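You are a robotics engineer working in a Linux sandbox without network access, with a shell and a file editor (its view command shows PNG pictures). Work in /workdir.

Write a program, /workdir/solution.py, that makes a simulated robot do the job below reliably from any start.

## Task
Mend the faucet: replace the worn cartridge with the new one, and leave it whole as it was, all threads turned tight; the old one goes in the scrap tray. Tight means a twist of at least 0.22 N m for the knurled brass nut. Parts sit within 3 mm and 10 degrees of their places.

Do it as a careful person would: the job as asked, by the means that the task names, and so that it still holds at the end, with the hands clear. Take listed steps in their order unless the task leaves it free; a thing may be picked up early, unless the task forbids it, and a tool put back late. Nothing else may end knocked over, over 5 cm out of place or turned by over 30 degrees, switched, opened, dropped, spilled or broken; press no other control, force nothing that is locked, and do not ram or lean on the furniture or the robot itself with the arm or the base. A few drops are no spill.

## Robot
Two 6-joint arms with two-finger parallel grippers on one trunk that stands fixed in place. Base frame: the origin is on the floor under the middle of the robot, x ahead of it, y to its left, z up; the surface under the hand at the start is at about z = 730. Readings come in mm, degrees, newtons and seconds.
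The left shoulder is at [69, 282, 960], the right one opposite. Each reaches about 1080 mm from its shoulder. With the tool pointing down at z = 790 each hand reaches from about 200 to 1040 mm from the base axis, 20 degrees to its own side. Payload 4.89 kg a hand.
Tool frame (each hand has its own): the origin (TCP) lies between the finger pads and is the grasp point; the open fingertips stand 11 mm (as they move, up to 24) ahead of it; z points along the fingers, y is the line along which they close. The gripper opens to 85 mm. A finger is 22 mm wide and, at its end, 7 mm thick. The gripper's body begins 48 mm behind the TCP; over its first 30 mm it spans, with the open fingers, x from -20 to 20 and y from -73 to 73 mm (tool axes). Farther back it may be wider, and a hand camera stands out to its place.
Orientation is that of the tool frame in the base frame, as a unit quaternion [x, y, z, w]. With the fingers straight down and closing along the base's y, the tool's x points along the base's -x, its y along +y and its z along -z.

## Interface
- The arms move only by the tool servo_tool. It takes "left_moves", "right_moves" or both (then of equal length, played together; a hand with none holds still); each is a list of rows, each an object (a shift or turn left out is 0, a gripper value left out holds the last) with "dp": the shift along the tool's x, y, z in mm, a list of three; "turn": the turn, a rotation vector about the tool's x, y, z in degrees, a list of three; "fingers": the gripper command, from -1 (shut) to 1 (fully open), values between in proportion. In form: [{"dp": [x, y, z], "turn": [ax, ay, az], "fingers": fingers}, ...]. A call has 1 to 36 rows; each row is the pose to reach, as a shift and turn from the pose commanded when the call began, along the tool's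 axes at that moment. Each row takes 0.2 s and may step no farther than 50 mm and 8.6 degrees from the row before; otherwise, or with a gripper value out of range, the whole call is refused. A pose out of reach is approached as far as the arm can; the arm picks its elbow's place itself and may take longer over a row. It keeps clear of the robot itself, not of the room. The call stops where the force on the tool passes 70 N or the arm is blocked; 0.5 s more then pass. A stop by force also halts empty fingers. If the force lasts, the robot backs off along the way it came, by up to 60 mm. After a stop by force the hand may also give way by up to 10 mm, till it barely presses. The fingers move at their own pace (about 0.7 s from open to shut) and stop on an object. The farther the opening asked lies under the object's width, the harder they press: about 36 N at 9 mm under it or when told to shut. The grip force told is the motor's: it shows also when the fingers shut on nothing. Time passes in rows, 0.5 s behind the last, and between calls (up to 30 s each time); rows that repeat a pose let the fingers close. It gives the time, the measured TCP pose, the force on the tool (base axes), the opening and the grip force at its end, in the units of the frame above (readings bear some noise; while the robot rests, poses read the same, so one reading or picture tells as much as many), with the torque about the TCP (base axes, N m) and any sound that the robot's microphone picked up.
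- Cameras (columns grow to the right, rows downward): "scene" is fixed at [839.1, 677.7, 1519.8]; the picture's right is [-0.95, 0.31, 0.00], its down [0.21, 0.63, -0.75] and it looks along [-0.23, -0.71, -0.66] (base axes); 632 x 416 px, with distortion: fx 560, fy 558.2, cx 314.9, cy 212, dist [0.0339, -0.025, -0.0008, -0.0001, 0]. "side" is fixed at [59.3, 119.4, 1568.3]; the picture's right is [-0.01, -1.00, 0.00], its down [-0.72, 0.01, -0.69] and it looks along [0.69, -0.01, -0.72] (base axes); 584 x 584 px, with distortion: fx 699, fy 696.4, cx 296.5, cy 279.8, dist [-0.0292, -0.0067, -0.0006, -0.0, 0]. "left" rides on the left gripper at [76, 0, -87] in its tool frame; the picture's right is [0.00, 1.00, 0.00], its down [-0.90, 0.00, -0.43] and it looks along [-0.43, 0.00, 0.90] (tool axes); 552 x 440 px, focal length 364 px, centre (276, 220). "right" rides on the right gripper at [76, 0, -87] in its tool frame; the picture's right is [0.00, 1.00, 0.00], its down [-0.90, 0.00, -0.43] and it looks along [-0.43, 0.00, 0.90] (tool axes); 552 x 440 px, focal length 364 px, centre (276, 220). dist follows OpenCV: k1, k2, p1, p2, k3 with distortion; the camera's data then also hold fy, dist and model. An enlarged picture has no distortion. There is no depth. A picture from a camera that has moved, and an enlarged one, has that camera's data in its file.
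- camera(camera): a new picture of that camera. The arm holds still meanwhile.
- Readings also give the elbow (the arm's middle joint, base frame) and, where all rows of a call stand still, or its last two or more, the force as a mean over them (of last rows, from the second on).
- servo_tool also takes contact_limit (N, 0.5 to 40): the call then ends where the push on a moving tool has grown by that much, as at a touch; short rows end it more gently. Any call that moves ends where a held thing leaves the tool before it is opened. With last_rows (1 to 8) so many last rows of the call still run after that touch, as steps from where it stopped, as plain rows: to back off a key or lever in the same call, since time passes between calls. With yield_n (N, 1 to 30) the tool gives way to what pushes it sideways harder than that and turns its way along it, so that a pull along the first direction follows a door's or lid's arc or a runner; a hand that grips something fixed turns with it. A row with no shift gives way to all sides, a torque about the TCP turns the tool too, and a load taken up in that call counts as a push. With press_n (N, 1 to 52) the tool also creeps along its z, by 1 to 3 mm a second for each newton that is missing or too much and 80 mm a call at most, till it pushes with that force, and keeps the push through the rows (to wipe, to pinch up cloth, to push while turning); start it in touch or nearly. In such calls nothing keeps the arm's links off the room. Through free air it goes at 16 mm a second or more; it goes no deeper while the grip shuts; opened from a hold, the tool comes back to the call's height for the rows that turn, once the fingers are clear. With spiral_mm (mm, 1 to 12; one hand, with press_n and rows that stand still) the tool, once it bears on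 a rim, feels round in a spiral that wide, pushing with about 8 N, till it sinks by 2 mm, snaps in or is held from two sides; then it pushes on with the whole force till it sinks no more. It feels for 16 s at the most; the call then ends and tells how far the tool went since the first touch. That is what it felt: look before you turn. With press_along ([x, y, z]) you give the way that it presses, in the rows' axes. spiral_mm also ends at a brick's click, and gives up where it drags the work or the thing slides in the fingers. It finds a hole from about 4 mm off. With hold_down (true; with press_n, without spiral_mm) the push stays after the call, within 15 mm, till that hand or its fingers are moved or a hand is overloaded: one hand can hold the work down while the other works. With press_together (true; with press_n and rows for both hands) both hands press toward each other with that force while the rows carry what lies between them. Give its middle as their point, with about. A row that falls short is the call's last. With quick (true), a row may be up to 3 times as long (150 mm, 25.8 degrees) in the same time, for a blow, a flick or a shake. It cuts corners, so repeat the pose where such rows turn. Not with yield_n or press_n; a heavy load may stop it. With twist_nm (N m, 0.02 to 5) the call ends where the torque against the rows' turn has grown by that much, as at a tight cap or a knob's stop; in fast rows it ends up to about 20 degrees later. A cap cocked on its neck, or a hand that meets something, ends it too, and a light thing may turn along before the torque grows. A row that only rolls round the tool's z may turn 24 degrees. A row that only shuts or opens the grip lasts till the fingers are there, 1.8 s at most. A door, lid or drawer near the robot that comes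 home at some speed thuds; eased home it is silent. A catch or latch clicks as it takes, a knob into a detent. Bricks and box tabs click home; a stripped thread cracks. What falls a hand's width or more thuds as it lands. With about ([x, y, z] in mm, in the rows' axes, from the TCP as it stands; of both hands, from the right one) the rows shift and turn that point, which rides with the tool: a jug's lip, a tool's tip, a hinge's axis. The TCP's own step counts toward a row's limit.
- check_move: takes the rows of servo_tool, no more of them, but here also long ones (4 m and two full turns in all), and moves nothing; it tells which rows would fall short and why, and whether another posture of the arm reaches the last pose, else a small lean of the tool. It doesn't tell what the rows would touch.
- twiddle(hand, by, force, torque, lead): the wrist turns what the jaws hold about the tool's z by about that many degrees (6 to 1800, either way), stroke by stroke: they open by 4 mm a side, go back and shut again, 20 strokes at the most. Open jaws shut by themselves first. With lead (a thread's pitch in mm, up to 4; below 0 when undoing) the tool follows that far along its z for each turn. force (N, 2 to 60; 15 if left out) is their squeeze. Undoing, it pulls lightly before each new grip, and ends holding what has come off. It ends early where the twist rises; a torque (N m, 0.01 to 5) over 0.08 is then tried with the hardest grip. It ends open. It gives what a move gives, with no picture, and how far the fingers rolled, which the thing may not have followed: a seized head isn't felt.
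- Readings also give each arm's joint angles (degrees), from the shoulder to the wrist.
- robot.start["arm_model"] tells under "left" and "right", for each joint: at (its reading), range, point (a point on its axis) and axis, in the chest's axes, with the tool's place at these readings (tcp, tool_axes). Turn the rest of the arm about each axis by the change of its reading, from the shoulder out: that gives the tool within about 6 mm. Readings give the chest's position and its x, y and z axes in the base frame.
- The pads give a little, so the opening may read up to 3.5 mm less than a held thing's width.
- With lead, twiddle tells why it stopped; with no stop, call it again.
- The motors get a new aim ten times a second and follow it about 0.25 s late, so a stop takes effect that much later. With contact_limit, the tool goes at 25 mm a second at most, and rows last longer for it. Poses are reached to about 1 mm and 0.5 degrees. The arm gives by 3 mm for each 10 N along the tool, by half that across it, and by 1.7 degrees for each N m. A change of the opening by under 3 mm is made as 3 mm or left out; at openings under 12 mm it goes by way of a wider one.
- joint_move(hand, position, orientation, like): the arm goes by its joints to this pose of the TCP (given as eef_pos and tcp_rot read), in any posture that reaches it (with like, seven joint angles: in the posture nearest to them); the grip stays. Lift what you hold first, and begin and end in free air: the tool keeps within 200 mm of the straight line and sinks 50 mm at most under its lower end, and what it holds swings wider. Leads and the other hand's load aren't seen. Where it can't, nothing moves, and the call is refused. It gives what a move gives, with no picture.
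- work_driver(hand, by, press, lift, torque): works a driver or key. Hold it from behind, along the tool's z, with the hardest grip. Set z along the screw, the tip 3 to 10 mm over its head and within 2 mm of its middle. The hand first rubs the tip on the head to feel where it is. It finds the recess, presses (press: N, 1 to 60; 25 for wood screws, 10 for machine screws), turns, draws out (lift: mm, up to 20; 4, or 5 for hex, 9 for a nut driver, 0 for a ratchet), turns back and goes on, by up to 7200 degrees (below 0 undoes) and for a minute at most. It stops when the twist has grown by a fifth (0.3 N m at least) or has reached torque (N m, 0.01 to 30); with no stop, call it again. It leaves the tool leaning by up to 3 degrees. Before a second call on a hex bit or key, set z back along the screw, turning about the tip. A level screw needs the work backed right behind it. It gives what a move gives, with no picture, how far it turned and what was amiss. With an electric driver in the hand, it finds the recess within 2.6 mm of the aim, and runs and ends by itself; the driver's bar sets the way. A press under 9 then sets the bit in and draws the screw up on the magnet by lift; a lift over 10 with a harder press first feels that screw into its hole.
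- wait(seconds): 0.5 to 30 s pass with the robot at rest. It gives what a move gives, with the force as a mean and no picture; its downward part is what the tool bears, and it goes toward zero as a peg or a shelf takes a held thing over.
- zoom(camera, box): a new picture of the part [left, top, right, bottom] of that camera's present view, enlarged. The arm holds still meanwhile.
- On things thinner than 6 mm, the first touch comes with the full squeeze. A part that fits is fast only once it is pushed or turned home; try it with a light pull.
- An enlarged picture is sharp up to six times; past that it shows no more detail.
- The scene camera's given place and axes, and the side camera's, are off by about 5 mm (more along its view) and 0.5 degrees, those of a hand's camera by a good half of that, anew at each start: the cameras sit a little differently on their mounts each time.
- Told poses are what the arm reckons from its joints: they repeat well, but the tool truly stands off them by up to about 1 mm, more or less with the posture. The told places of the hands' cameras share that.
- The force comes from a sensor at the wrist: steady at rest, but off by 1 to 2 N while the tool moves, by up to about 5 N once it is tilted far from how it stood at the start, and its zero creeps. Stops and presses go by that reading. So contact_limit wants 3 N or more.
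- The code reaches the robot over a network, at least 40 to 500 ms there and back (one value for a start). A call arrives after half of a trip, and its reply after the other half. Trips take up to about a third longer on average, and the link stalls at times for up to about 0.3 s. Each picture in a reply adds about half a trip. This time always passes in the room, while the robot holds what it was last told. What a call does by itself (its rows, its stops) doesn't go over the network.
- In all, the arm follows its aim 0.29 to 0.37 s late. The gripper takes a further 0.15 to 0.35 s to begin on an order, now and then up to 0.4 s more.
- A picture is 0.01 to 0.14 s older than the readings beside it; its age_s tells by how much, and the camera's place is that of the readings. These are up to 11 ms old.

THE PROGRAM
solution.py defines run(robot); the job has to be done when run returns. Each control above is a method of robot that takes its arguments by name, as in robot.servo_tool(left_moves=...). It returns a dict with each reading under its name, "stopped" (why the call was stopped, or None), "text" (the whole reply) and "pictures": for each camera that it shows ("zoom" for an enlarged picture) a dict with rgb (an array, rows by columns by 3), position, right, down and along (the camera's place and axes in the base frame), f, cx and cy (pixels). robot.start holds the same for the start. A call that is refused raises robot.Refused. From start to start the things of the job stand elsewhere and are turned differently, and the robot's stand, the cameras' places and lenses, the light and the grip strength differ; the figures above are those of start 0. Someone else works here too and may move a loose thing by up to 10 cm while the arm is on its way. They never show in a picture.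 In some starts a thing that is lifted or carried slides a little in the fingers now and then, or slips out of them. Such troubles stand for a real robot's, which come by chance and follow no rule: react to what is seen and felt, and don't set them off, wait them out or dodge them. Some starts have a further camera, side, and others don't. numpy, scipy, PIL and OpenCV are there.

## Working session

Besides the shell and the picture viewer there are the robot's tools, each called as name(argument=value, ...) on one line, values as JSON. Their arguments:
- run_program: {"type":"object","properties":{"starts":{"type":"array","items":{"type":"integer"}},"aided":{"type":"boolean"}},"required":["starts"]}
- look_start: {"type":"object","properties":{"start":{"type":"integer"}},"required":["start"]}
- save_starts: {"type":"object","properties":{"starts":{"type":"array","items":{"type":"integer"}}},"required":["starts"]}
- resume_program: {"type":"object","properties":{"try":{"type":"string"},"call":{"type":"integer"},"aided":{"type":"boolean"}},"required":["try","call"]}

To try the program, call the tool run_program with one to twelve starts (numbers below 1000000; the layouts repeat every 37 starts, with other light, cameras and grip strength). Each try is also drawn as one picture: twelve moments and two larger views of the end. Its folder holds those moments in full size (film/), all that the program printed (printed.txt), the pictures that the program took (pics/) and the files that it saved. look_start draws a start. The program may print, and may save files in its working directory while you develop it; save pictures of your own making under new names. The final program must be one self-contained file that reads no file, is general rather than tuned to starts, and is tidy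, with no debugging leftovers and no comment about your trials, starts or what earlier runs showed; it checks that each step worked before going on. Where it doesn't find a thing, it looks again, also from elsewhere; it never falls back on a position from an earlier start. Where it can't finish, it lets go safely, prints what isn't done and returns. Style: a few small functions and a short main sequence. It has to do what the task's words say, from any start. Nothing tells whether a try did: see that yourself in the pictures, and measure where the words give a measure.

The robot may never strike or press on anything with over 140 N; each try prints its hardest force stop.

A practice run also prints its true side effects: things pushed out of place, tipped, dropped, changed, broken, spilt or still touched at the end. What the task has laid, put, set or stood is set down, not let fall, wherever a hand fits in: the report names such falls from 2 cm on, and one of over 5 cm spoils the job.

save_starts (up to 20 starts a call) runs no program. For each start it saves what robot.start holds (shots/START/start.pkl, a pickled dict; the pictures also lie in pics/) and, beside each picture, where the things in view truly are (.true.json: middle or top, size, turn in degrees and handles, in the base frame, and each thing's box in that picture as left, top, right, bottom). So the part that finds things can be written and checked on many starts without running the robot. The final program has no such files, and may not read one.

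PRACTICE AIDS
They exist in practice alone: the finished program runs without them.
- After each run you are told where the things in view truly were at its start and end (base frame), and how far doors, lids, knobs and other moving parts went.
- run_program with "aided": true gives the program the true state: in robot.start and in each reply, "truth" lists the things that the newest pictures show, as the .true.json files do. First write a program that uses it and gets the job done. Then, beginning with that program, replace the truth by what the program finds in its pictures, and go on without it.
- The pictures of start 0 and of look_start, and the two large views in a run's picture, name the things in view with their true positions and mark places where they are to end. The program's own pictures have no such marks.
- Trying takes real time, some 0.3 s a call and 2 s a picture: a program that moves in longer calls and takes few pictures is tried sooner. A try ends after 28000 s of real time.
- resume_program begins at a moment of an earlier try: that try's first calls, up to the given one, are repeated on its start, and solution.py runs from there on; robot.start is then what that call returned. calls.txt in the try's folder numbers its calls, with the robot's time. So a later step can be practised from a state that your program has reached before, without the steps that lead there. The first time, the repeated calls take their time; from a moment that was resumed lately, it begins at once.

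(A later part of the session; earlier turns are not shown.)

```bash
cd /workdir; mkdir -p dev; cat > dev/summ.py <<'E'
import json,pickle,glob,numpy as np
for s in range(36):
    d=pickle.load(open(f'shots/{s}/start.pkl','rb'))
    th={}
    for f in glob.glob(f'shots/{s}/pics/*.true.json'):
        for t in json.load(open(f))['things']:
            if 'centre' in t: th[t['name']]=t
    print(s,list(d['pictures']),d['left_eef_pos'],d['right_eef_pos'],d['chest position'], 'scene',d['pictures']['scene']['position'])
    for n in ['knurled brass nut','faucet handle','new cartridge','scrap tray','faucet leaflet']:
        t=th.get(n)
        if t: print('    ',n,t['centre'],t['size'],t['yaw'],t['foot_top_z'])
    print('     others',[ (n,t['centre']) for n,t in th.items() if n not in ['knurled brass nut','faucet handle','new cartridge','scrap tray','faucet leaflet']])
E
python3 dev/summ.py
```

```text
0 ['scene', 'right', 'left', 'side'] [633.4, 325.3, 1104.3] [553.0, -90.2, 1063.4] [0.1, -0.0, 959.9] scene [ 839.1  677.7 1519.8]
     knurled brass nut [686.0, 106.0, 831.0] [54.0, 54.0, 28.0] -135.0 [817.0, 845.0]
     faucet handle [713.0, 79.0, 874.0] [48.0, 124.0, 55.0] -135.0 [846.0, 901.0]
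     new cartridge [605.0, 197.0, 765.0] [35.0, 38.0, 70.0] -121.0 [730.0, 800.0]
     scrap tray [540.0, 12.0, 745.0] [120.0, 120.0, 30.0] -135.0 [730.0, 760.0]
     faucet leaflet [915.0, -123.0, 987.0] [420.0, 155.0, 283.0] -135.0 [845.0, 1128.0]
     others [('blue breaker', [887.0, 336.0, 764.0]), ('white breaker', [850.0, 454.0, 764.0])]
1 ['scene', 'right', 'left', 'side'] [604.7, 247.4, 1057.7] [524.9, -195.9, 1119.9] [0.1, 0.1, 960.0] scene [1105.4  487.4 1425.4]
     knurled brass nut [710.0, 40.0, 831.0] [54.0, 54.0, 28.0] -180.0 [817.0, 845.0]
     faucet handle [710.0, 2.0, 874.0] [48.0, 124.0, 55.0] -180.0 [846.0, 901.0]
     new cartridge [799.0, -25.0, 765.0] [35.0, 38.0, 70.0] -172.0 [730.0, 800.0]
     scrap tray [556.0, -13.0, 745.0] [120.0, 120.0, 30.0] 164.0 [730.0, 760.0]
     faucet leaflet [710.0, -284.0, 987.0] [420.0, 155.0, 283.0] -180.0 [845.0, 1128.0]
     others []
2 ['scene', 'right', 'left', 'side'] [362.6, 479.0, 1032.1] [560.3, 17.9, 1084.4] [-0.1, -0.0, 959.9] scene [ 252.8 1046.9 1520.6]
     knurled brass nut [410.0, 510.0, 831.0] [54.0, 54.0, 28.0] -90.0 [817.0, 845.0]
     faucet handle [448.0, 510.0, 874.0] [48.0, 124.0, 55.0] -90.0 [846.0, 901.0]
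     new cartridge [267.0, 657.0, 765.0] [35.0, 38.0, 70.0] -175.0 [730.0, 800.0]
     scrap tray [375.0, 387.0, 745.0] [120.0, 120.0, 30.0] -83.0 [730.0, 760.0]
     faucet leaflet [734.0, 510.0, 987.0] [420.0, 155.0, 283.0] -90.0 [845.0, 1128.0]
     others [('blue breaker', [280.0, 815.0, 764.0])]
3 ['scene', 'right', 'left', 'side'] [695.9, 340.7, 1032.0] [615.4, -285.6, 1119.8] [0.0, -0.3, 960.0] scene [ 101.1 -172.6 1540.4]
     knurled brass nut [615.0, 35.0, 831.0] [54.0, 54.0, 28.0] -135.0 [817.0, 845.0]
     faucet handle [642.0, 8.0, 874.0] [48.0, 124.0, 55.0] -135.0 [846.0, 901.0]
     new cartridge [800.0, 106.0, 765.0] [35.0, 38.0, 70.0] -148.0 [730.0, 800.0]
     scrap tray [575.0, -126.0, 745.0] [120.0, 120.0, 30.0] -104.0 [730.0, 760.0]
     faucet leaflet [850.0, -191.0, 987.0] [420.0, 155.0, 283.0] -135.0 [845.0, 1128.0]
     others [('blue breaker', [930.0, 223.0, 764.0]), ('white breaker', [898.0, 346.0, 764.0]), ('red breaker', [894.0, 187.0, 764.0]), ('wide green breaker', [972.0, 265.0, 764.0]), ('long brass ground bar', [926.0, 488.0, 742.0])]
4 ['scene', 'right', 'left', 'side'] [678.9, 318.5, 1070.8] [654.7, -201.3, 1041.2] [-0.0, -0.1, 960.1] scene [1634.1  412.1 1616.2]
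     knurled brass nut [810.0, 40.0, 831.0] [54.0, 54.0, 28.0] -180.0 [817.0, 845.0]
     faucet handle [810.0, 2.0, 874.0] [48.0, 124.0, 55.0] -180.0 [846.0, 901.0]
     new cartridge [973.0, 12.0, 765.0] [35.0, 38.0, 70.0] -85.0 [730.0, 800.0]
     scrap tray [651.0, 43.0, 745.0] [120.0, 120.0, 30.0] -161.0 [730.0, 760.0]
     faucet leaflet [810.0, -284.0, 987.0] [420.0, 155.0, 283.0] -180.0 [845.0, 1128.0]
     others [('battery charger', [730.0, -530.0, 826.0]), ('spare battery catch', [890.0, -480.0, 830.0])]
5 ['scene', 'right', 'left', 'side'] [525.7, 193.3, 1112.9] [498.9, -255.6, 1112.9] [0.1, 0.0, 960.0] scene [1257.7  250.3 1554.4]
     knurled brass nut [760.0, -10.0, 831.0] [54.0, 54.0, 28.0] -180.0 [817.0, 845.0]
     faucet handle [760.0, -48.0, 874.0] [48.0, 124.0, 55.0] -180.0 [846.0, 901.0]
     new cartridge [903.0, -85.0, 765.0] [35.0, 38.0, 70.0] -168.0 [730.0, 800.0]
     faucet leaflet [755.0, -334.0, 987.0] [420.0, 155.0, 283.0] 179.0 [845.0, 1128.0]
     others []
6 ['scene', 'right', 'left', 'side'] [467.0, 510.3, 1060.4] [469.8, 64.4, 1081.7] [0.2, -0.1, 960.0] scene [ 180.3 1162.6 1837.1]
     knurled brass nut [510.0, 510.0, 831.0] [54.0, 54.0, 28.0] -90.0 [817.0, 845.0]
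     faucet handle [548.0, 510.0, 874.0] [48.0, 124.0, 55.0] -90.0 [846.0, 901.0]
     new cartridge [422.0, 659.0, 765.0] [35.0, 38.0, 70.0] -92.0 [730.0, 800.0]
     scrap tray [579.0, 358.0, 745.0] [120.0, 120.0, 30.0] -90.0 [730.0, 760.0]
     faucet leaflet [834.0, 510.0, 987.0] [420.0, 155.0, 283.0] -90.0 [845.0, 1128.0]
     others [('blue breaker', [380.0, 815.0, 764.0]), ('red breaker', [600.0, 815.0, 764.0])]
7 ['scene', 'right', 'left', 'side'] [569.6, 231.3, 1059.6] [647.0, -285.5, 1108.2] [0.0, -0.1, 960.0] scene [1014.6  984.8 1495.7]
     knurled brass nut [792.0, 0.0, 831.0] [54.0, 54.0, 28.0] -135.0 [817.0, 845.0]
     faucet handle [819.0, -27.0, 874.0] [48.0, 124.0, 55.0] -135.0 [846.0, 901.0]
     new cartridge [980.0, 103.0, 765.0] [35.0, 38.0, 70.0] -121.0 [730.0, 800.0]
     scrap tray [731.0, -167.0, 745.0] [120.0, 120.0, 30.0] -123.0 [730.0, 760.0]
     faucet leaflet [1021.0, -229.0, 987.0] [420.0, 155.0, 283.0] -135.0 [845.0, 1128.0]
     others []
8 ['scene', 'right', 'left', 'side'] [605.5, 316.2, 1078.4] [536.9, -160.9, 1112.4] [-0.1, 0.0, 959.9] scene [ 851.4  515.6 1578.5]
     knurled brass nut [615.0, 35.0, 831.0] [54.0, 54.0, 28.0] -135.0 [817.0, 845.0]
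     faucet handle [642.0, 8.0, 874.0] [48.0, 124.0, 55.0] -135.0 [846.0, 901.0]
     new cartridge [679.0, 259.0, 765.0] [35.0, 38.0, 70.0] 179.0 [730.0, 800.0]
     scrap tray [474.0, -20.0, 745.0] [120.0, 120.0, 30.0] -116.0 [730.0, 760.0]
     faucet leaflet [857.0, -184.0, 987.0] [420.0, 155.0, 283.0] -135.0 [845.0, 1128.0]
     others [('blue breaker', [817.0, 265.0, 764.0]), ('white breaker', [898.0, 346.0, 764.0]), ('red breaker', [894.0, 187.0, 764.0])]
9 ['scene', 'right', 'left', 'side'] [631.4, 244.8, 1122.4] [496.9, -258.3, 1132.0] [-0.0, 0.0, 960.1] scene [ 732.3  665.  1339.1]
     knurled brass nut [757.0, -35.0, 831.0] [54.0, 54.0, 28.0] -135.0 [817.0, 845.0]
     faucet handle [783.0, -62.0, 874.0] [48.0, 124.0, 55.0] -135.0 [846.0, 901.0]
     new cartridge [907.0, 117.0, 765.0] [35.0, 38.0, 70.0] -132.0 [730.0, 800.0]
     scrap tray [689.0, -210.0, 745.0] [120.0, 120.0, 30.0] -135.0 [730.0, 760.0]
     others [('blue breaker', [880.0, 272.0, 764.0])]
10 ['scene', 'right', 'left', 'side'] [537.4, 158.7, 1107.4] [560.7, -242.5, 1117.6] [-0.1, -0.0, 959.8] scene [ 674.   664.1 1333.4]
     knurled brass nut [721.0, -71.0, 831.0] [54.0, 54.0, 28.0] -135.0 [817.0, 845.0]
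     faucet handle [748.0, -98.0, 874.0] [48.0, 124.0, 55.0] -135.0 [846.0, 901.0]
     new cartridge [725.0, 68.0, 765.0] [35.0, 38.0, 70.0] 164.0 [730.0, 800.0]
     scrap tray [582.0, -69.0, 745.0] [120.0, 120.0, 30.0] -101.0 [730.0, 760.0]
     faucet leaflet [950.0, -300.0, 987.0] [420.0, 155.0, 283.0] -135.0 [845.0, 1128.0]
     others []
11 ['scene', 'right', 'left', 'side'] [609.6, 314.5, 1084.0] [497.6, -258.0, 1093.7] [0.3, 0.1, 960.0] scene [ 831.2  535.9 1519.5]
     knurled brass nut [686.0, 35.0, 831.0] [54.0, 54.0, 28.0] -135.0 [817.0, 845.0]
     faucet handle [713.0, 8.0, 874.0] [48.0, 124.0, 55.0] -135.0 [846.0, 901.0]
     new cartridge [783.0, 78.0, 765.0] [35.0, 38.0, 70.0] -22.0 [730.0, 800.0]
     scrap tray [534.0, -70.0, 745.0] [120.0, 120.0, 30.0] -134.0 [730.0, 760.0]
     faucet leaflet [915.0, -193.0, 987.0] [420.0, 155.0, 283.0] -135.0 [845.0, 1128.0]
     others [('blue breaker', [887.0, 265.0, 764.0]), ('white breaker', [850.0, 383.0, 764.0]), ('red breaker', [891.0, 424.0, 764.0])]
12 ['scene', 'right', 'left', 'side'] [558.1, -46.6, 1060.7] [437.1, -678.2, 1046.1] [0.0, -0.1, 960.0] scene [1303.4 -302.2 1393.6]
     knurled brass nut [610.0, -510.0, 831.0] [54.0, 54.0, 28.0] -180.0 [817.0, 845.0]
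     faucet handle [610.0, -548.0, 874.0] [48.0, 124.0, 55.0] -180.0 [846.0, 901.0]
     new cartridge [712.0, -398.0, 765.0] [35.0, 38.0, 70.0] -116.0 [730.0, 800.0]
     scrap tray [464.0, -461.0, 745.0] [120.0, 120.0, 30.0] 147.0 [730.0, 760.0]
     faucet leaflet [604.0, -832.0, 987.0] [420.0, 155.0, 283.0] -180.0 [845.0, 1128.0]
     others []
13 ['scene', 'right', 'left', 'side'] [580.8, 223.4, 1032.7] [553.6, -286.6, 1087.7] [-0.2, 0.1, 959.9] scene [ 826.4  685.6 1875.8]
     knurled brass nut [792.0, 0.0, 831.0] [54.0, 54.0, 28.0] -135.0 [817.0, 845.0]
     faucet handle [819.0, -27.0, 874.0] [48.0, 124.0, 55.0] -135.0 [846.0, 901.0]
     new cartridge [821.0, 79.0, 765.0] [35.0, 38.0, 70.0] -145.0 [730.0, 800.0]
     scrap tray [747.0, -123.0, 745.0] [120.0, 120.0, 30.0] -130.0 [730.0, 760.0]
     others [('blue breaker', [916.0, 308.0, 764.0])]
14 ['scene', 'right', 'left', 'side'] [583.0, 312.1, 1043.9] [440.4, -176.7, 1081.4] [-0.0, -0.1, 959.9] scene [1085.3  414.4 1535.5]
     knurled brass nut [660.0, 90.0, 831.0] [54.0, 54.0, 28.0] -180.0 [817.0, 845.0]
     faucet handle [660.0, 52.0, 874.0] [48.0, 124.0, 55.0] -180.0 [846.0, 901.0]
     new cartridge [835.0, 60.0, 765.0] [35.0, 38.0, 70.0] 42.0 [730.0, 800.0]
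     scrap tray [527.0, 6.0, 745.0] [120.0, 120.0, 30.0] 168.0 [730.0, 760.0]
     faucet leaflet [660.0, -234.0, 987.0] [420.0, 155.0, 283.0] -180.0 [845.0, 1128.0]
     others [('battery charger', [580.0, -480.0, 826.0])]
15 ['scene', 'right', 'left', 'side'] [665.7, 413.2, 1084.7] [569.0, -184.0, 1125.5] [-0.0, 0.1, 959.9] scene [ 927.3  727.7 1357. ]
     knurled brass nut [721.0, 71.0, 831.0] [54.0, 54.0, 28.0] -135.0 [817.0, 845.0]
     faucet handle [748.0, 44.0, 874.0] [48.0, 124.0, 55.0] -135.0 [846.0, 901.0]
     new cartridge [855.0, 144.0, 765.0] [35.0, 38.0, 70.0] 171.0 [730.0, 800.0]
     scrap tray [574.0, -2.0, 745.0] [120.0, 120.0, 30.0] -123.0 [730.0, 760.0]
     faucet leaflet [950.0, -158.0, 987.0] [420.0, 155.0, 283.0] -135.0 [845.0, 1128.0]
     others [('blue breaker', [923.0, 301.0, 764.0]), ('white breaker', [885.0, 419.0, 764.0]), ('red breaker', [963.0, 341.0, 764.0])]
16 ['scene', 'right', 'left', 'side'] [514.3, 221.2, 1076.8] [548.0, -314.5, 1047.6] [-0.1, 0.0, 959.9] scene [ 828.   349.4 1609.7]
     knurled brass nut [686.0, -35.0, 831.0] [54.0, 54.0, 28.0] -135.0 [817.0, 845.0]
     faucet handle [713.0, -62.0, 874.0] [48.0, 124.0, 55.0] -135.0 [846.0, 901.0]
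     new cartridge [738.0, 39.0, 765.0] [35.0, 38.0, 70.0] 31.0 [730.0, 800.0]
     scrap tray [576.0, -131.0, 745.0] [120.0, 120.0, 30.0] -170.0 [730.0, 760.0]
     faucet leaflet [902.0, -274.0, 987.0] [420.0, 155.0, 283.0] -135.0 [845.0, 1128.0]
     others [('blue breaker', [810.0, 272.0, 764.0])]
17 ['scene', 'right', 'left', 'side'] [524.4, 198.7, 1123.5] [525.6, -194.4, 1080.3] [-0.0, -0.0, 960.0] scene [ 712.8  629.5 1428.9]
     knurled brass nut [544.0, 35.0, 831.0] [54.0, 54.0, 28.0] -135.0 [817.0, 845.0]
     faucet handle [571.0, 8.0, 874.0] [48.0, 124.0, 55.0] -135.0 [846.0, 901.0]
     new cartridge [695.0, 14.0, 765.0] [35.0, 38.0, 70.0] -145.0 [730.0, 800.0]
     scrap tray [415.0, -31.0, 745.0] [120.0, 120.0, 30.0] -160.0 [730.0, 760.0]
     faucet leaflet [773.0, -193.0, 987.0] [420.0, 155.0, 283.0] -135.0 [845.0, 1128.0]
     others [('blue breaker', [746.0, 265.0, 764.0]), ('white breaker', [709.0, 383.0, 764.0])]
18 ['scene', 'right', 'left', 'side'] [621.8, 302.0, 1058.8] [678.7, -405.3, 1082.3] [-0.1, 0.0, 960.0] scene [ 922.9  506.3 1589.9]
     knurled brass nut [792.0, 0.0, 831.0] [54.0, 54.0, 28.0] -135.0 [817.0, 845.0]
     faucet handle [819.0, -27.0, 874.0] [48.0, 124.0, 55.0] -135.0 [846.0, 901.0]
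     new cartridge [953.0, 16.0, 765.0] [35.0, 38.0, 70.0] 83.0 [730.0, 800.0]
     scrap tray [708.0, -150.0, 745.0] [120.0, 120.0, 30.0] -146.0 [730.0, 760.0]
     faucet leaflet [1049.0, -202.0, 987.0] [420.0, 155.0, 283.0] -136.0 [845.0, 1128.0]
     others [('blue breaker', [916.0, 308.0, 764.0])]
19 ['scene', 'right', 'left', 'side'] [540.0, 150.0, 1085.4] [632.2, -335.0, 1117.9] [-0.0, 0.0, 959.9] scene [ 799.4  615.4 1844.7]
     knurled brass nut [757.0, -106.0, 831.0] [54.0, 54.0, 28.0] -135.0 [817.0, 845.0]
     faucet handle [783.0, -133.0, 874.0] [48.0, 124.0, 55.0] -135.0 [846.0, 901.0]
     new cartridge [926.0, -152.0, 765.0] [35.0, 38.0, 70.0] 145.0 [730.0, 800.0]
     scrap tray [678.0, -228.0, 745.0] [120.0, 120.0, 30.0] -141.0 [730.0, 760.0]
     faucet leaflet [969.0, -351.0, 987.0] [420.0, 155.0, 283.0] -136.0 [845.0, 1128.0]
     others []
20 ['scene', 'right', 'left', 'side'] [382.5, -66.8, 1077.1] [479.5, -635.1, 1042.1] [0.0, -0.1, 960.0] scene [ 953.7   -9.7 1602.8]
     knurled brass nut [610.0, -510.0, 831.0] [54.0, 54.0, 28.0] -180.0 [817.0, 845.0]
     faucet handle [610.0, -548.0, 874.0] [48.0, 124.0, 55.0] -180.0 [846.0, 901.0]
     new cartridge [497.0, -451.0, 765.0] [35.0, 38.0, 70.0] 75.0 [730.0, 800.0]
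     scrap tray [481.0, -566.0, 745.0] [120.0, 120.0, 30.0] -174.0 [730.0, 760.0]
     faucet leaflet [610.0, -833.0, 987.0] [420.0, 155.0, 283.0] -180.0 [845.0, 1128.0]
     others []
21 ['scene', 'right', 'left', 'side'] [522.1, 203.4, 1098.4] [521.6, -204.8, 1070.7] [-0.0, -0.0, 959.9] scene [1354.7  227.4 1461.1]
     knurled brass nut [810.0, 40.0, 831.0] [54.0, 54.0, 28.0] -180.0 [817.0, 845.0]
     faucet handle [810.0, 2.0, 874.0] [48.0, 124.0, 55.0] -180.0 [846.0, 901.0]
     new cartridge [945.0, 79.0, 765.0] [35.0, 38.0, 70.0] 71.0 [730.0, 800.0]
     scrap tray [644.0, 66.0, 745.0] [120.0, 120.0, 30.0] 174.0 [730.0, 760.0]
     faucet leaflet [810.0, -284.0, 987.0] [420.0, 155.0, 283.0] -180.0 [845.0, 1128.0]
     others []
22 ['scene', 'right', 'left', 'side'] [585.0, 226.6, 1120.0] [545.5, -247.4, 1059.3] [-0.1, 0.0, 960.0] scene [ 802.8  640.2 1476.8]
     knurled brass nut [757.0, 35.0, 831.0] [54.0, 54.0, 28.0] -135.0 [817.0, 845.0]
     faucet handle [783.0, 8.0, 874.0] [48.0, 124.0, 55.0] -135.0 [846.0, 901.0]
     new cartridge [840.0, 64.0, 765.0] [35.0, 38.0, 70.0] -61.0 [730.0, 800.0]
     scrap tray [600.0, -9.0, 745.0] [120.0, 120.0, 30.0] -156.0 [730.0, 760.0]
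     others []
23 ['scene', 'right', 'left', 'side'] [635.8, 222.0, 1090.7] [505.8, -335.8, 1102.9] [0.1, -0.2, 960.1] scene [ 840.6  501.2 1492.5]
     knurled brass nut [757.0, -35.0, 831.0] [54.0, 54.0, 28.0] -135.0 [817.0, 845.0]
     faucet handle [783.0, -62.0, 874.0] [48.0, 124.0, 55.0] -135.0 [846.0, 901.0]
     new cartridge [895.0, -69.0, 765.0] [35.0, 38.0, 70.0] -173.0 [730.0, 800.0]
     others [('blue breaker', [880.0, 272.0, 764.0]), ('white breaker', [921.0, 313.0, 764.0])]
24 ['scene', 'right', 'left', 'side'] [598.3, 278.2, 1059.8] [544.2, -137.3, 1068.8] [-0.1, 0.0, 960.0] scene [ 888.5  611.7 1510.4]
     knurled brass nut [651.0, 71.0, 831.0] [54.0, 54.0, 28.0] -135.0 [817.0, 845.0]
     faucet handle [677.0, 44.0, 874.0] [48.0, 124.0, 55.0] -135.0 [846.0, 901.0]
     new cartridge [623.0, 215.0, 765.0] [35.0, 38.0, 70.0] 116.0 [730.0, 800.0]
     scrap tray [604.0, -106.0, 745.0] [120.0, 120.0, 30.0] -154.0 [730.0, 760.0]
     faucet leaflet [879.0, -158.0, 987.0] [420.0, 155.0, 283.0] -135.0 [845.0, 1128.0]
     others [('blue breaker', [852.0, 301.0, 764.0]), ('white breaker', [815.0, 419.0, 764.0]), ('red breaker', [856.0, 460.0, 764.0])]
25 ['scene', 'right', 'left', 'side'] [516.7, 218.1, 1121.4] [534.3, -169.6, 1058.8] [-0.1, 0.0, 960.1] scene [1142.5  528.1 1497.3]
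     knurled brass nut [660.0, -10.0, 831.0] [54.0, 54.0, 28.0] -180.0 [817.0, 845.0]
     faucet handle [660.0, -48.0, 874.0] [48.0, 124.0, 55.0] -180.0 [846.0, 901.0]
     new cartridge [766.0, 145.0, 765.0] [35.0, 38.0, 70.0] 125.0 [730.0, 800.0]
     faucet leaflet [660.0, -334.0, 987.0] [420.0, 155.0, 283.0] -180.0 [845.0, 1128.0]
     others []
26 ['scene', 'right', 'left', 'side'] [623.9, 320.2, 1063.9] [536.1, -164.5, 1113.9] [-0.0, -0.0, 960.1] scene [ 865.5  636.3 1399.4]
     knurled brass nut [615.0, 35.0, 831.0] [54.0, 54.0, 28.0] -135.0 [817.0, 845.0]
     faucet handle [642.0, 8.0, 874.0] [48.0, 124.0, 55.0] -135.0 [846.0, 901.0]
     new cartridge [820.0, 41.0, 765.0] [35.0, 38.0, 70.0] -91.0 [730.0, 800.0]
     scrap tray [455.0, -47.0, 745.0] [120.0, 120.0, 30.0] -131.0 [730.0, 760.0]
     faucet leaflet [851.0, -186.0, 987.0] [420.0, 155.0, 283.0] -134.0 [845.0, 1128.0]
     others [('blue breaker', [930.0, 223.0, 764.0]), ('white breaker', [898.0, 346.0, 764.0]), ('red breaker', [894.0, 187.0, 764.0])]
27 ['scene', 'right', 'left', 'side'] [601.1, 377.8, 1072.0] [532.3, -174.9, 1106.9] [-0.0, -0.0, 959.8] scene [1188.5  335.5 1494.8]
     knurled brass nut [660.0, 90.0, 831.0] [54.0, 54.0, 28.0] -180.0 [817.0, 845.0]
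     faucet handle [660.0, 52.0, 874.0] [48.0, 124.0, 55.0] -180.0 [846.0, 901.0]
     new cartridge [845.0, 165.0, 765.0] [35.0, 38.0, 70.0] 93.0 [730.0, 800.0]
     scrap tray [487.0, 140.0, 745.0] [120.0, 120.0, 30.0] 178.0 [730.0, 760.0]
     faucet leaflet [660.0, -234.0, 987.0] [420.0, 155.0, 283.0] -180.0 [845.0, 1128.0]
     others []
28 ['scene', 'right', 'left', 'side'] [523.0, 201.0, 1047.5] [634.3, -260.1, 1086.1] [0.1, -0.1, 959.9] scene [ 822.3  506.5 1569.2]
     knurled brass nut [686.0, 35.0, 831.0] [54.0, 54.0, 28.0] -135.0 [817.0, 845.0]
     faucet handle [713.0, 8.0, 874.0] [48.0, 124.0, 55.0] -135.0 [846.0, 901.0]
     new cartridge [834.0, 210.0, 765.0] [35.0, 38.0, 70.0] 78.0 [730.0, 800.0]
     scrap tray [650.0, -141.0, 745.0] [120.0, 120.0, 30.0] -116.0 [730.0, 760.0]
     faucet leaflet [915.0, -193.0, 987.0] [420.0, 155.0, 283.0] -135.0 [845.0, 1128.0]
     others [('blue breaker', [810.0, 343.0, 764.0])]
29 ['scene', 'right', 'left', 'side'] [625.1, 376.2, 1137.8] [540.9, -146.0, 1137.1] [-0.0, 0.0, 959.9] scene [ 945.5  708.3 1334.3]
     knurled brass nut [651.0, 71.0, 831.0] [54.0, 54.0, 28.0] -135.0 [817.0, 845.0]
     faucet handle [677.0, 44.0, 874.0] [48.0, 124.0, 55.0] -135.0 [846.0, 901.0]
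     new cartridge [730.0, 148.0, 765.0] [35.0, 38.0, 70.0] 30.0 [730.0, 800.0]
     scrap tray [529.0, -54.0, 745.0] [120.0, 120.0, 30.0] -137.0 [730.0, 760.0]
     faucet leaflet [879.0, -158.0, 987.0] [420.0, 155.0, 283.0] -135.0 [845.0, 1128.0]
     others [('blue breaker', [852.0, 301.0, 764.0]), ('white breaker', [815.0, 419.0, 764.0])]
30 ['scene', 'right', 'left', 'side'] [531.6, 350.4, 1122.9] [532.0, -176.5, 1113.4] [0.1, -0.0, 960.0] scene [  40.1 -102.6 1468.4]
     knurled brass nut [686.0, 106.0, 831.0] [54.0, 54.0, 28.0] -135.0 [817.0, 845.0]
     faucet handle [713.0, 79.0, 874.0] [48.0, 124.0, 55.0] -135.0 [846.0, 901.0]
     new cartridge [799.0, 229.0, 765.0] [35.0, 38.0, 70.0] 75.0 [730.0, 800.0]
     scrap tray [536.0, 42.0, 745.0] [120.0, 120.0, 30.0] -151.0 [730.0, 760.0]
     faucet leaflet [900.0, -140.0, 987.0] [420.0, 155.0, 283.0] -135.0 [845.0, 1128.0]
     others []
31 ['scene', 'right', 'left', 'side'] [523.2, 200.5, 1131.5] [571.3, -182.6, 1096.0] [0.0, 0.0, 960.2] scene [ 820.5  521.7 1470.9]
     knurled brass nut [544.0, 35.0, 831.0] [54.0, 54.0, 28.0] -135.0 [817.0, 845.0]
     faucet handle [571.0, 8.0, 874.0] [48.0, 124.0, 55.0] -135.0 [846.0, 901.0]
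     new cartridge [718.0, 129.0, 765.0] [35.0, 38.0, 70.0] 171.0 [730.0, 800.0]
     scrap tray [496.0, -124.0, 745.0] [120.0, 120.0, 30.0] -127.0 [730.0, 760.0]
     faucet leaflet [773.0, -193.0, 987.0] [420.0, 155.0, 283.0] -135.0 [845.0, 1128.0]
     others [('blue breaker', [746.0, 265.0, 764.0])]
32 ['scene', 'right', 'left', 'side'] [565.9, 197.1, 1112.8] [481.9, -286.6, 1070.3] [-0.3, -0.1, 959.9] scene [1139.5   30.5 1508.4]
     knurled brass nut [610.0, -60.0, 831.0] [54.0, 54.0, 28.0] -180.0 [817.0, 845.0]
     faucet handle [610.0, -98.0, 874.0] [48.0, 124.0, 55.0] -180.0 [846.0, 901.0]
     new cartridge [685.0, -69.0, 765.0] [35.0, 38.0, 70.0] -79.0 [730.0, 800.0]
     scrap tray [473.0, -14.0, 745.0] [120.0, 120.0, 30.0] -157.0 [730.0, 760.0]
     faucet leaflet [610.0, -383.0, 987.0] [420.0, 155.0, 283.0] -180.0 [845.0, 1128.0]
     others [('battery charger', [530.0, -630.0, 826.0]), ('spare battery catch', [690.0, -580.0, 830.0])]
33 ['scene', 'right', 'left', 'side'] [571.5, 223.9, 1032.4] [533.7, -169.0, 1097.8] [0.1, -0.1, 960.1] scene [ 707.4  667.7 1400.1]
     knurled brass nut [686.0, 35.0, 831.0] [54.0, 54.0, 28.0] -135.0 [817.0, 845.0]
     faucet handle [713.0, 8.0, 874.0] [48.0, 124.0, 55.0] -135.0 [846.0, 901.0]
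     new cartridge [799.0, 74.0, 765.0] [35.0, 38.0, 70.0] -28.0 [730.0, 800.0]
     scrap tray [682.0, -117.0, 745.0] [120.0, 120.0, 30.0] -126.0 [730.0, 760.0]
     faucet leaflet [935.0, -175.0, 987.0] [420.0, 155.0, 283.0] -135.0 [845.0, 1128.0]
     others [('blue breaker', [887.0, 265.0, 764.0]), ('white breaker', [850.0, 383.0, 764.0])]
34 ['scene', 'right', 'left', 'side'] [558.5, -47.0, 1047.8] [486.5, -572.4, 1136.5] [0.1, -0.1, 959.9] scene [1478.4  -57.8 1592.1]
     knurled brass nut [560.0, -460.0, 831.0] [54.0, 54.0, 28.0] -180.0 [817.0, 845.0]
     faucet handle [560.0, -498.0, 874.0] [48.0, 124.0, 55.0] -180.0 [846.0, 901.0]
     new cartridge [636.0, -556.0, 765.0] [35.0, 38.0, 70.0] 74.0 [730.0, 800.0]
     scrap tray [399.0, -559.0, 745.0] [120.0, 120.0, 30.0] -174.0 [730.0, 760.0]
     faucet leaflet [560.0, -783.0, 987.0] [420.0, 155.0, 283.0] -180.0 [845.0, 1128.0]
     others []
35 ['scene', 'right', 'left', 'side'] [520.5, 207.7, 1089.4] [523.3, -199.9, 1098.7] [-0.1, 0.1, 959.9] scene [1251.6  839.8 1495. ]
     knurled brass nut [757.0, -35.0, 831.0] [54.0, 54.0, 28.0] -135.0 [817.0, 845.0]
     faucet handle [783.0, -62.0, 874.0] [48.0, 124.0, 55.0] -135.0 [846.0, 901.0]
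     new cartridge [927.0, 55.0, 765.0] [35.0, 38.0, 70.0] -38.0 [730.0, 800.0]
     scrap tray [655.0, -141.0, 745.0] [120.0, 120.0, 30.0] -153.0 [730.0, 760.0]
     others []
```

```bash
cd /workdir; cat > dev/mont.py <<'E'
import sys,cv2,numpy as np
def mont(ims,cols,w=None,labels=None):
    H=max(i.shape[0] for i in ims);W=max(i.shape[1] for i in ims)
    rows=(len(ims)+cols-1)//cols
    out=np.zeros((rows*H,cols*W,3),np.uint8)
    for k,i in enumerate(ims):
        if i.ndim==2: i=cv2.cvtColor(i,cv2.COLOR_GRAY2BGR)
        r,c=divmod(k,cols); out[r*H:r*H+i.shape[0],c*W:c*W+i.shape[1]]=i
        if labels: cv2.putText(out,str(labels[k]),(c*W+3,r*H+16),0,0.55,(0,255,255),2)
    if w: out=cv2.resize(out,(w,int(out.shape[0]*w/out.shape[1])),interpolation=cv2.INTER_AREA)
    return out
if __name__=='__main__':
    o,cols,w=sys.argv[1],int(sys.argv[2]),int(sys.argv[3])
    fs=sys.argv[4:]
    cv2.imwrite(o,mont([cv2.imread(f) for f in fs],cols,w or None,[f.replace('shots/','').replace('pics/','').replace('.png','')[-28:] for f in fs]))
E
python3 dev/mont.py dev/m1.png 4 2000 $(for s in 1 2 3 4 5 6 7 8 9 10 11 12; do echo shots/$s/pics/000_scene.png; done)
python3 dev/mont.py dev/m2.png 4 2000 $(for s in 1 2 3 4 5 6 7 8 9 10 11 12; do echo shots/$s/pics/000_side.png; done)
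```

```text
(no output)
```

View /workdir/dev/m1.png

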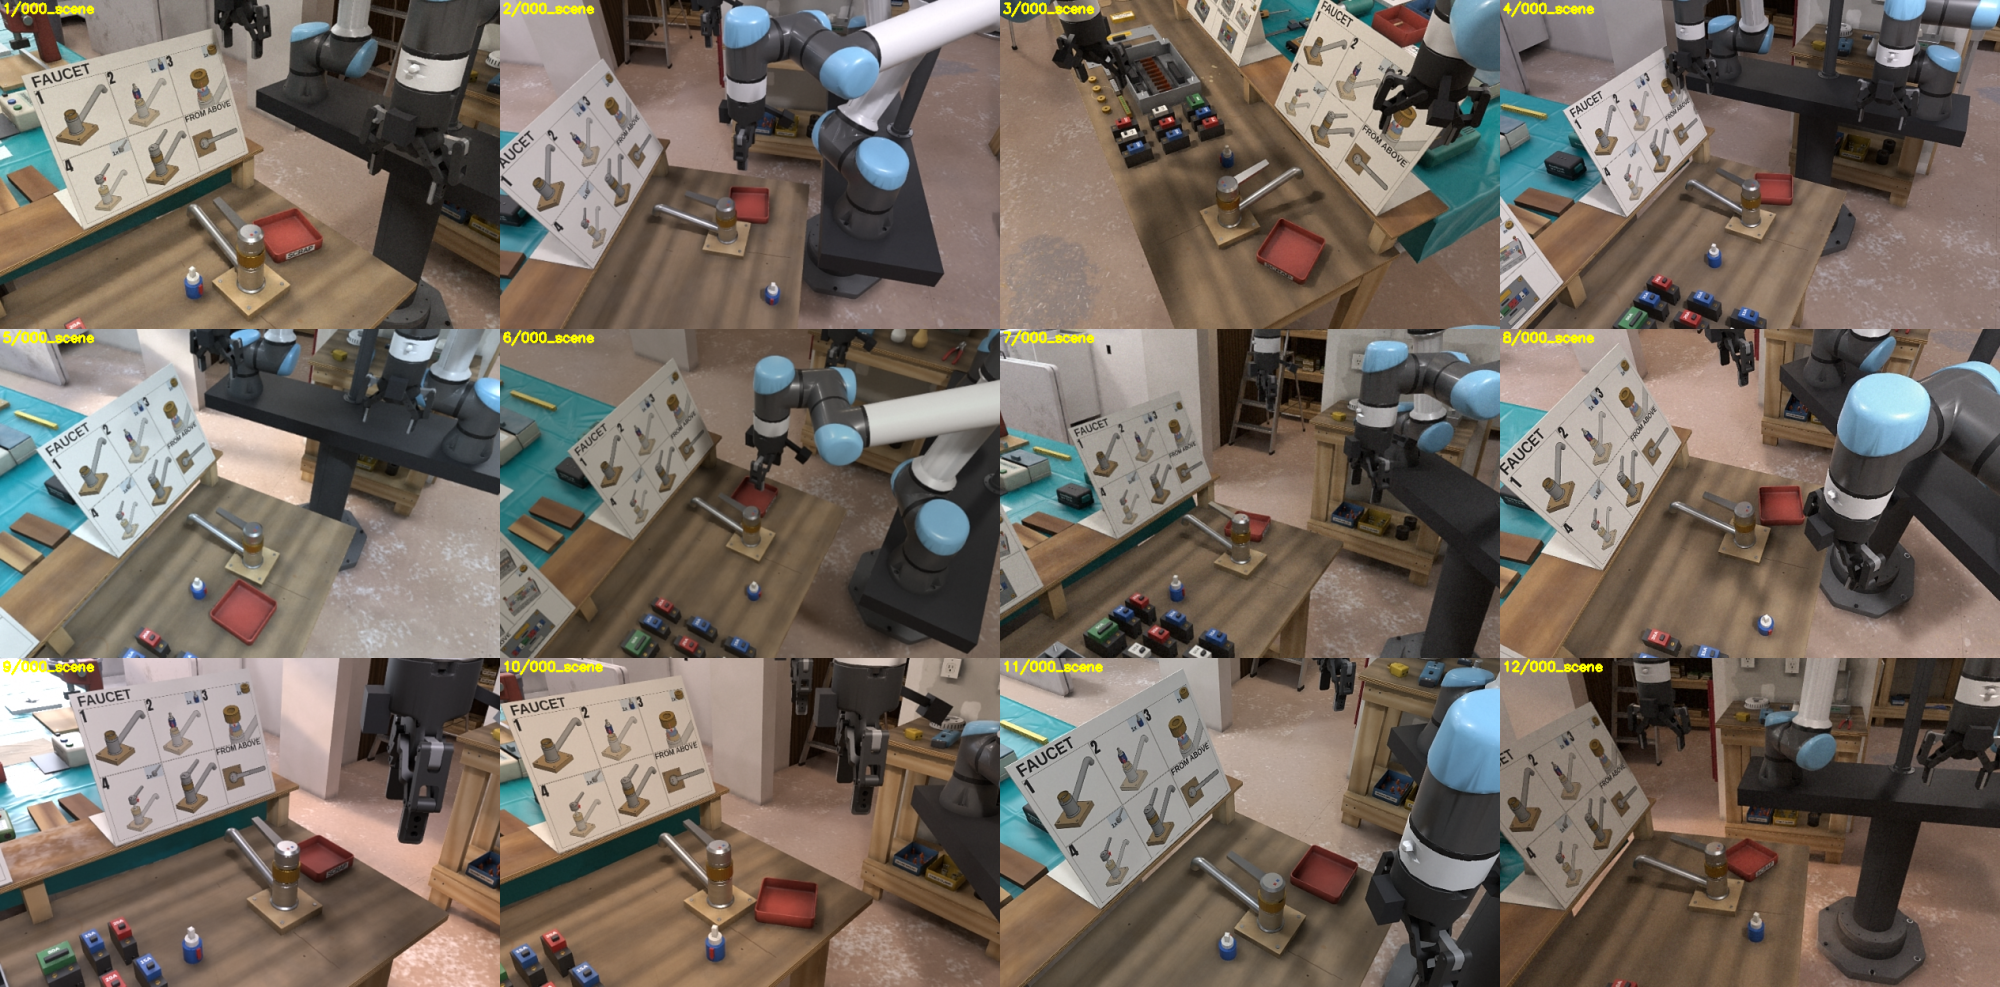

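View /workdir/dev/m2.png

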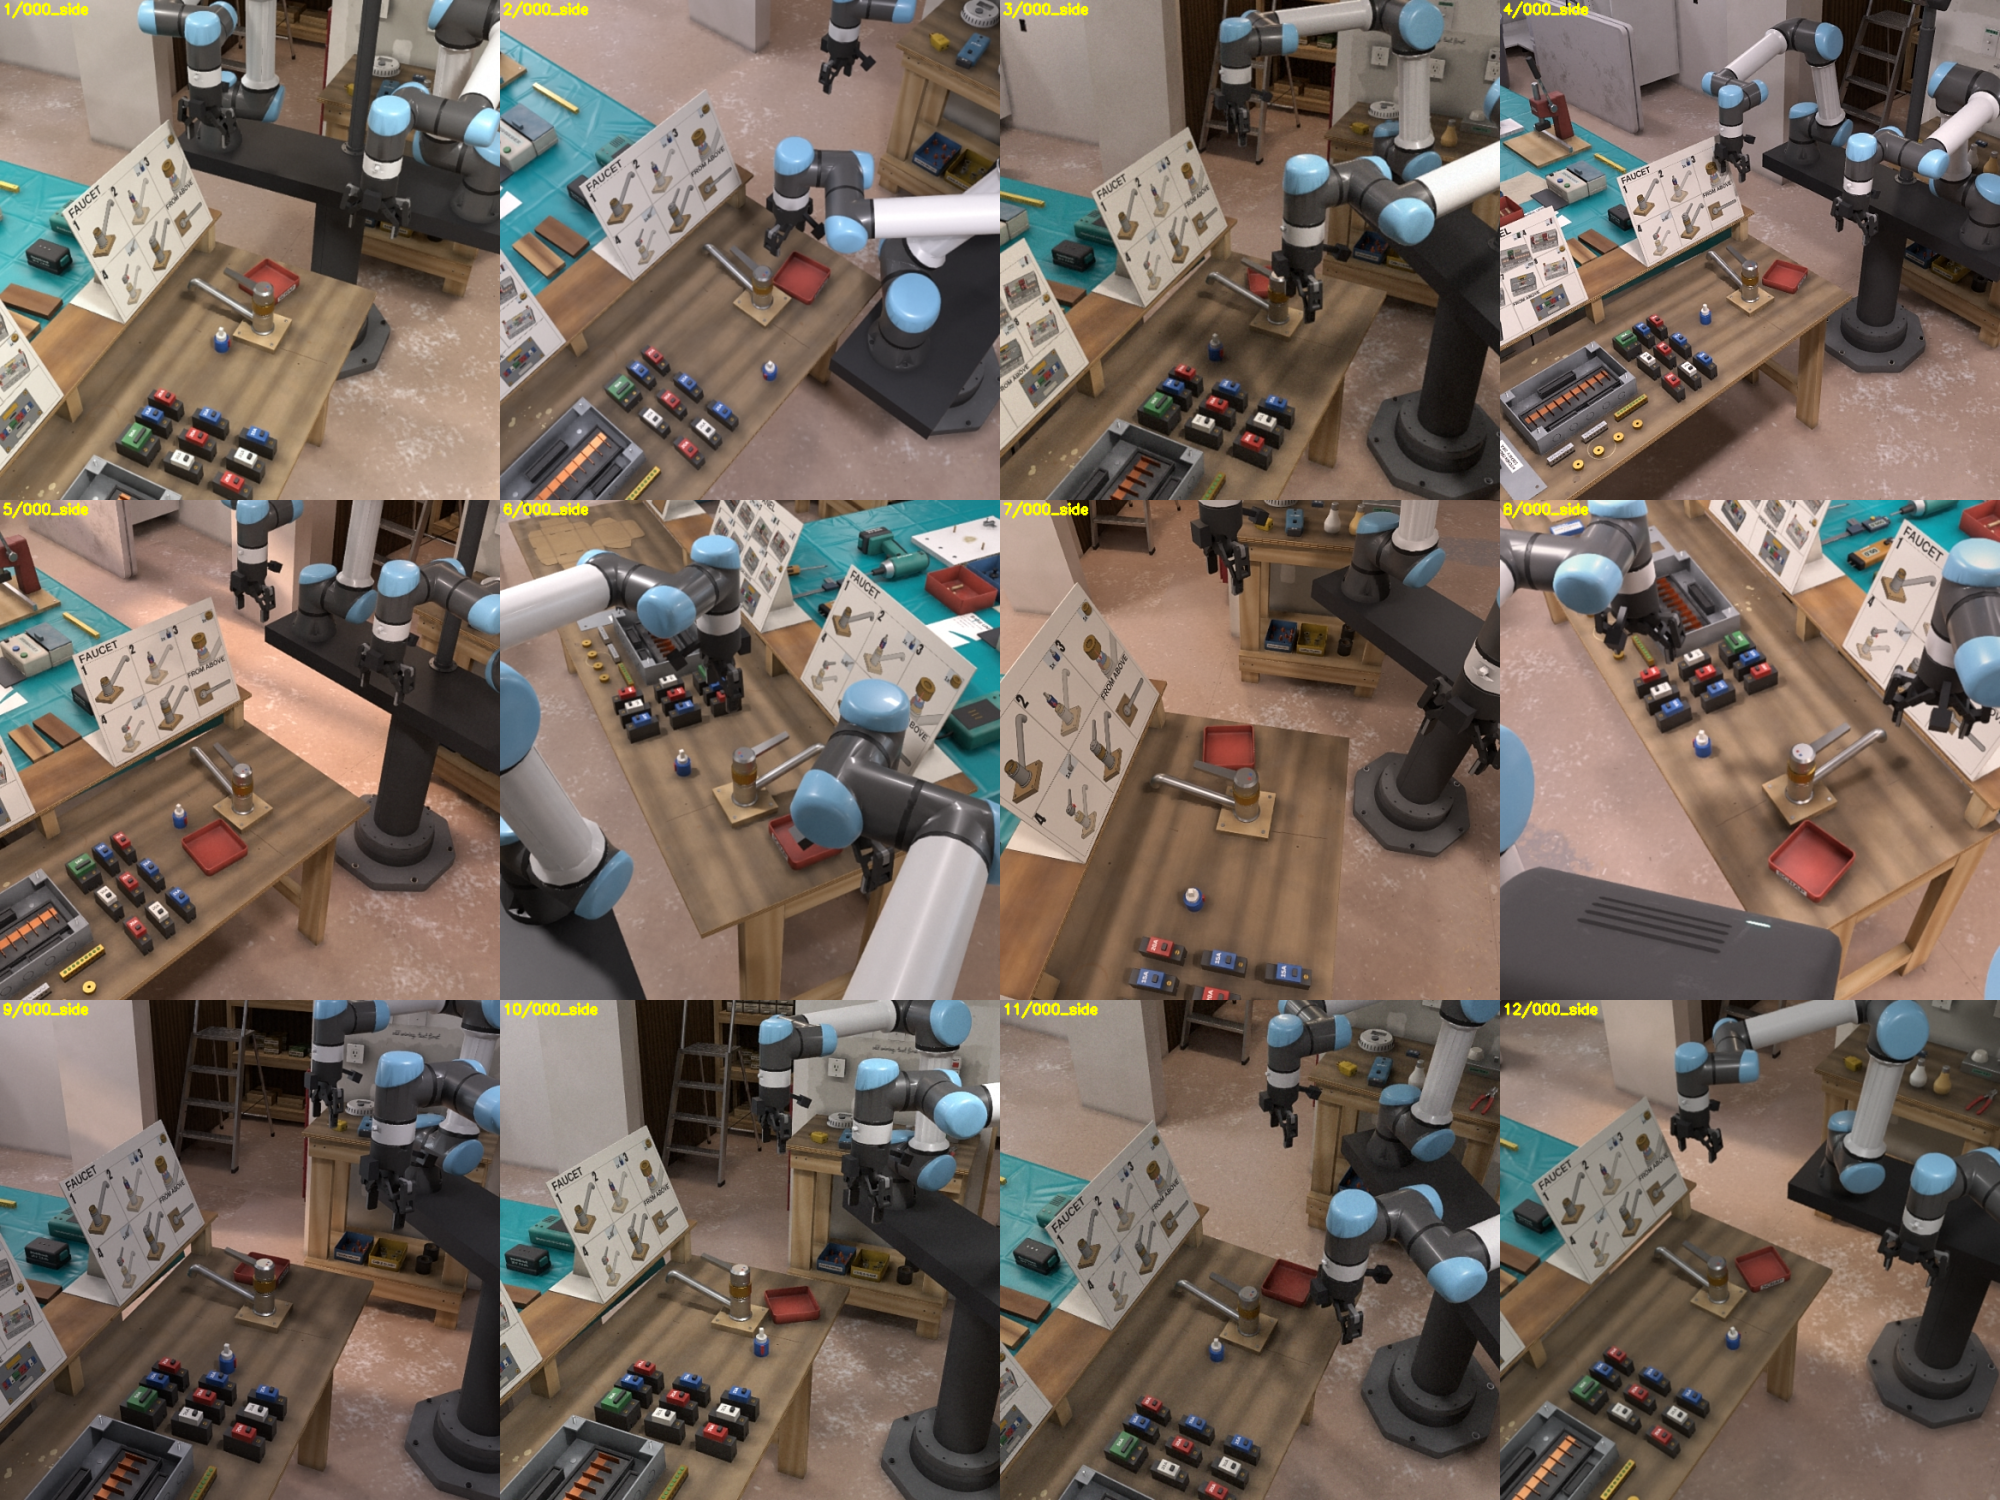

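```bash
cd /workdir; cat > solution.py <<'E'
import numpy as np, cv2
def run(robot):
    def z(cam,box,name):
        r=robot.zoom(camera=cam,box=box)
        p=r['pictures']['zoom']
        print(name,{k:(v if k!='rgb' else v.shape) for k,v in p.items()})
        print(r['text'][:300])
        cv2.imwrite(name+'.png',p['rgb'][...,::-1])
    z('scene',[90,30,230,135],'l1')
    z('scene',[200,20,340,125],'l2')
    z('scene',[110,120,250,225],'l3')
    z('scene',[215,100,355,205],'l4')
    z('scene',[280,200,440,340],'f1')
    z('scene',[205,330,285,400],'c1')
E
```

```text
(no output)
```

run_program(starts=[9], aided=true)

```text
start 9: the program ran to its end; ended at 2 s after 6 calls; force stops 0; side effects: none; picture: runs/003_start9/film.png
truly, at the start (base frame, mm): new cartridge middle [907.0, 117.0, 765.0], turned -132.0 degrees; knurled brass nut middle [757.0, -35.0, 831.0], turned -135.0 degrees; faucet handle middle [783.0, -62.0, 874.0], turned -135.0 degrees; scrap tray top [689.0, -210.0, 734.0], turned -135.0 degrees; scrap tray middle [689.0, -210.0, 745.0], turned -135.0 degrees; blue breaker middle [880.0, 272.0, 764.0], turned -133.0 degrees
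truly, at the end (base frame, mm): new cartridge middle [907.0, 117.0, 765.0], turned -132.0 degrees; knurled brass nut middle [757.0, -35.0, 831.0], turned -135.0 degrees; faucet handle middle [783.0, -62.0, 874.0], turned -135.0 degrees; scrap tray top [689.0, -210.0, 734.0], turned -135.0 degrees; scrap tray middle [689.0, -210.0, 745.0], turned -135.0 degrees; blue breaker middle [880.0, 272.0, 764.0], turned -133.0 degrees
l1 {'position': array([ 732.3,  665. , 1339.1]), 'right': array([-0.9918, -0.1278,  0.    ]), 'down': array([-0.0651,  0.5051, -0.8606]), 'along': array([ 0.1099, -0.8535, -0.5093]), 'f': 2212.9, 'cx': 924.8, 'cy': 718.0, 'age_s': 0.091, 'rgb': (415, 632, 3)}
3.95 times; it has an f, cx and cy of its own
l2 {'position': array([ 732.3,  665. , 1339.1]), 'right': array([-0.9918, -0.1278,  0.    ]), 'down': array([-0.0651,  0.5051, -0.8606]), 'along': array([ 0.1099, -0.8535, -0.5093]), 'f': 2219.7, 'cx': 493.3, 'cy': 760.0, 'age_s': 0.117, 'rgb': (415, 632, 3)}
3.96 times; it has an f, cx and cy of its own
l3 {'position': array([ 732.3,  665. , 1339.1]), 'right': array([-0.9918, -0.1278,  0.    ]), 'down': array([-0.0651,  0.5051, -0.8606]), 'along': array([ 0.1099, -0.8535, -0.5093]), 'f': 2209.4, 'cx': 846.3, 'cy': 363.4, 'age_s': 0.086, 'rgb': (415, 632, 3)}
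3.95 times; it has an f, cx and cy of its own
l4 {'position': array([ 732.3,  665. , 1339.1]), 'right': array([-0.9918, -0.1278,  0.    ]), 'down': array([-0.0651,  0.5051, -0.8606]), 'along': array([ 0.1099, -0.8535, -0.5093]), 'f': 2209.4, 'cx': 433.6, 'cy': 442.5, 'age_s': 0.101, 'rgb': (415, 632, 3)}
3.95 times; it has an f, cx and cy of its own
f1 {'position': array([ 732.3,  665. , 1339.1]), 'right': array([-0.9918, -0.1278,  0.    ]), 'down': array([-0.0651,  0.5051, -0.8606]), 'along': array([ 0.1099, -0.8535, -0.5093]), 'f': 1656.1, 'cx': 182.8, 'cy': 35.6, 'age_s': 0.117, 'rgb': (415, 632, 3)}
2.96 times; it has an f, cx and cy of its own
c1 {'position': array([ 732.3,  665. , 1339.1]), 'right': array([-0.9918, -0.1278,  0.    ]), 'down': array([-0.0651,  0.5051, -0.8606]), 'along': array([ 0.1099, -0.8535, -0.5093]), 'f': 3321.8, 'cx': 729.7, 'cy': -700.9, 'age_s': 0.076, 'rgb': (415, 632, 3)}
5.93 times; it has an f, cx and cy of its own
```

```bash
cd /workdir; ls -R runs/003_start9; cat runs/003_start9/calls.txt; python3 dev/mont.py dev/m1.png 3 0 runs/003_start9/{l1,l2,f1,l3,l4,c1}.png
```

```text
runs/003_start9:
c1.png
calls.txt
f1.png
film
film.png
l1.png
l2.png
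l3.png
l4.png
pics
printed.txt
solution.py

runs/003_start9/film:
00_0s.png
01_0s.png
02_0s.png
03_0s.png
04_0s.png
05_0s.png
06_2s.png
07_2s.png
08_2s.png
09_2s.png
10_2s.png
11_2s.png

runs/003_start9/pics:
000_left.json
000_left.png
000_right.json
000_right.png
000_scene.json
000_scene.png
000_side.json
000_side.png
001_zoom.json
001_zoom.png
002_zoom.json
002_zoom.png
003_zoom.json
003_zoom.png
004_zoom.json
004_zoom.png
005_zoom.json
005_zoom.png
006_zoom.json
006_zoom.png
1 0.2 s zoom
2 0.5 s zoom
3 0.9 s zoom
4 1.2 s zoom
5 1.6 s zoom
6 2.0 s zoom
```

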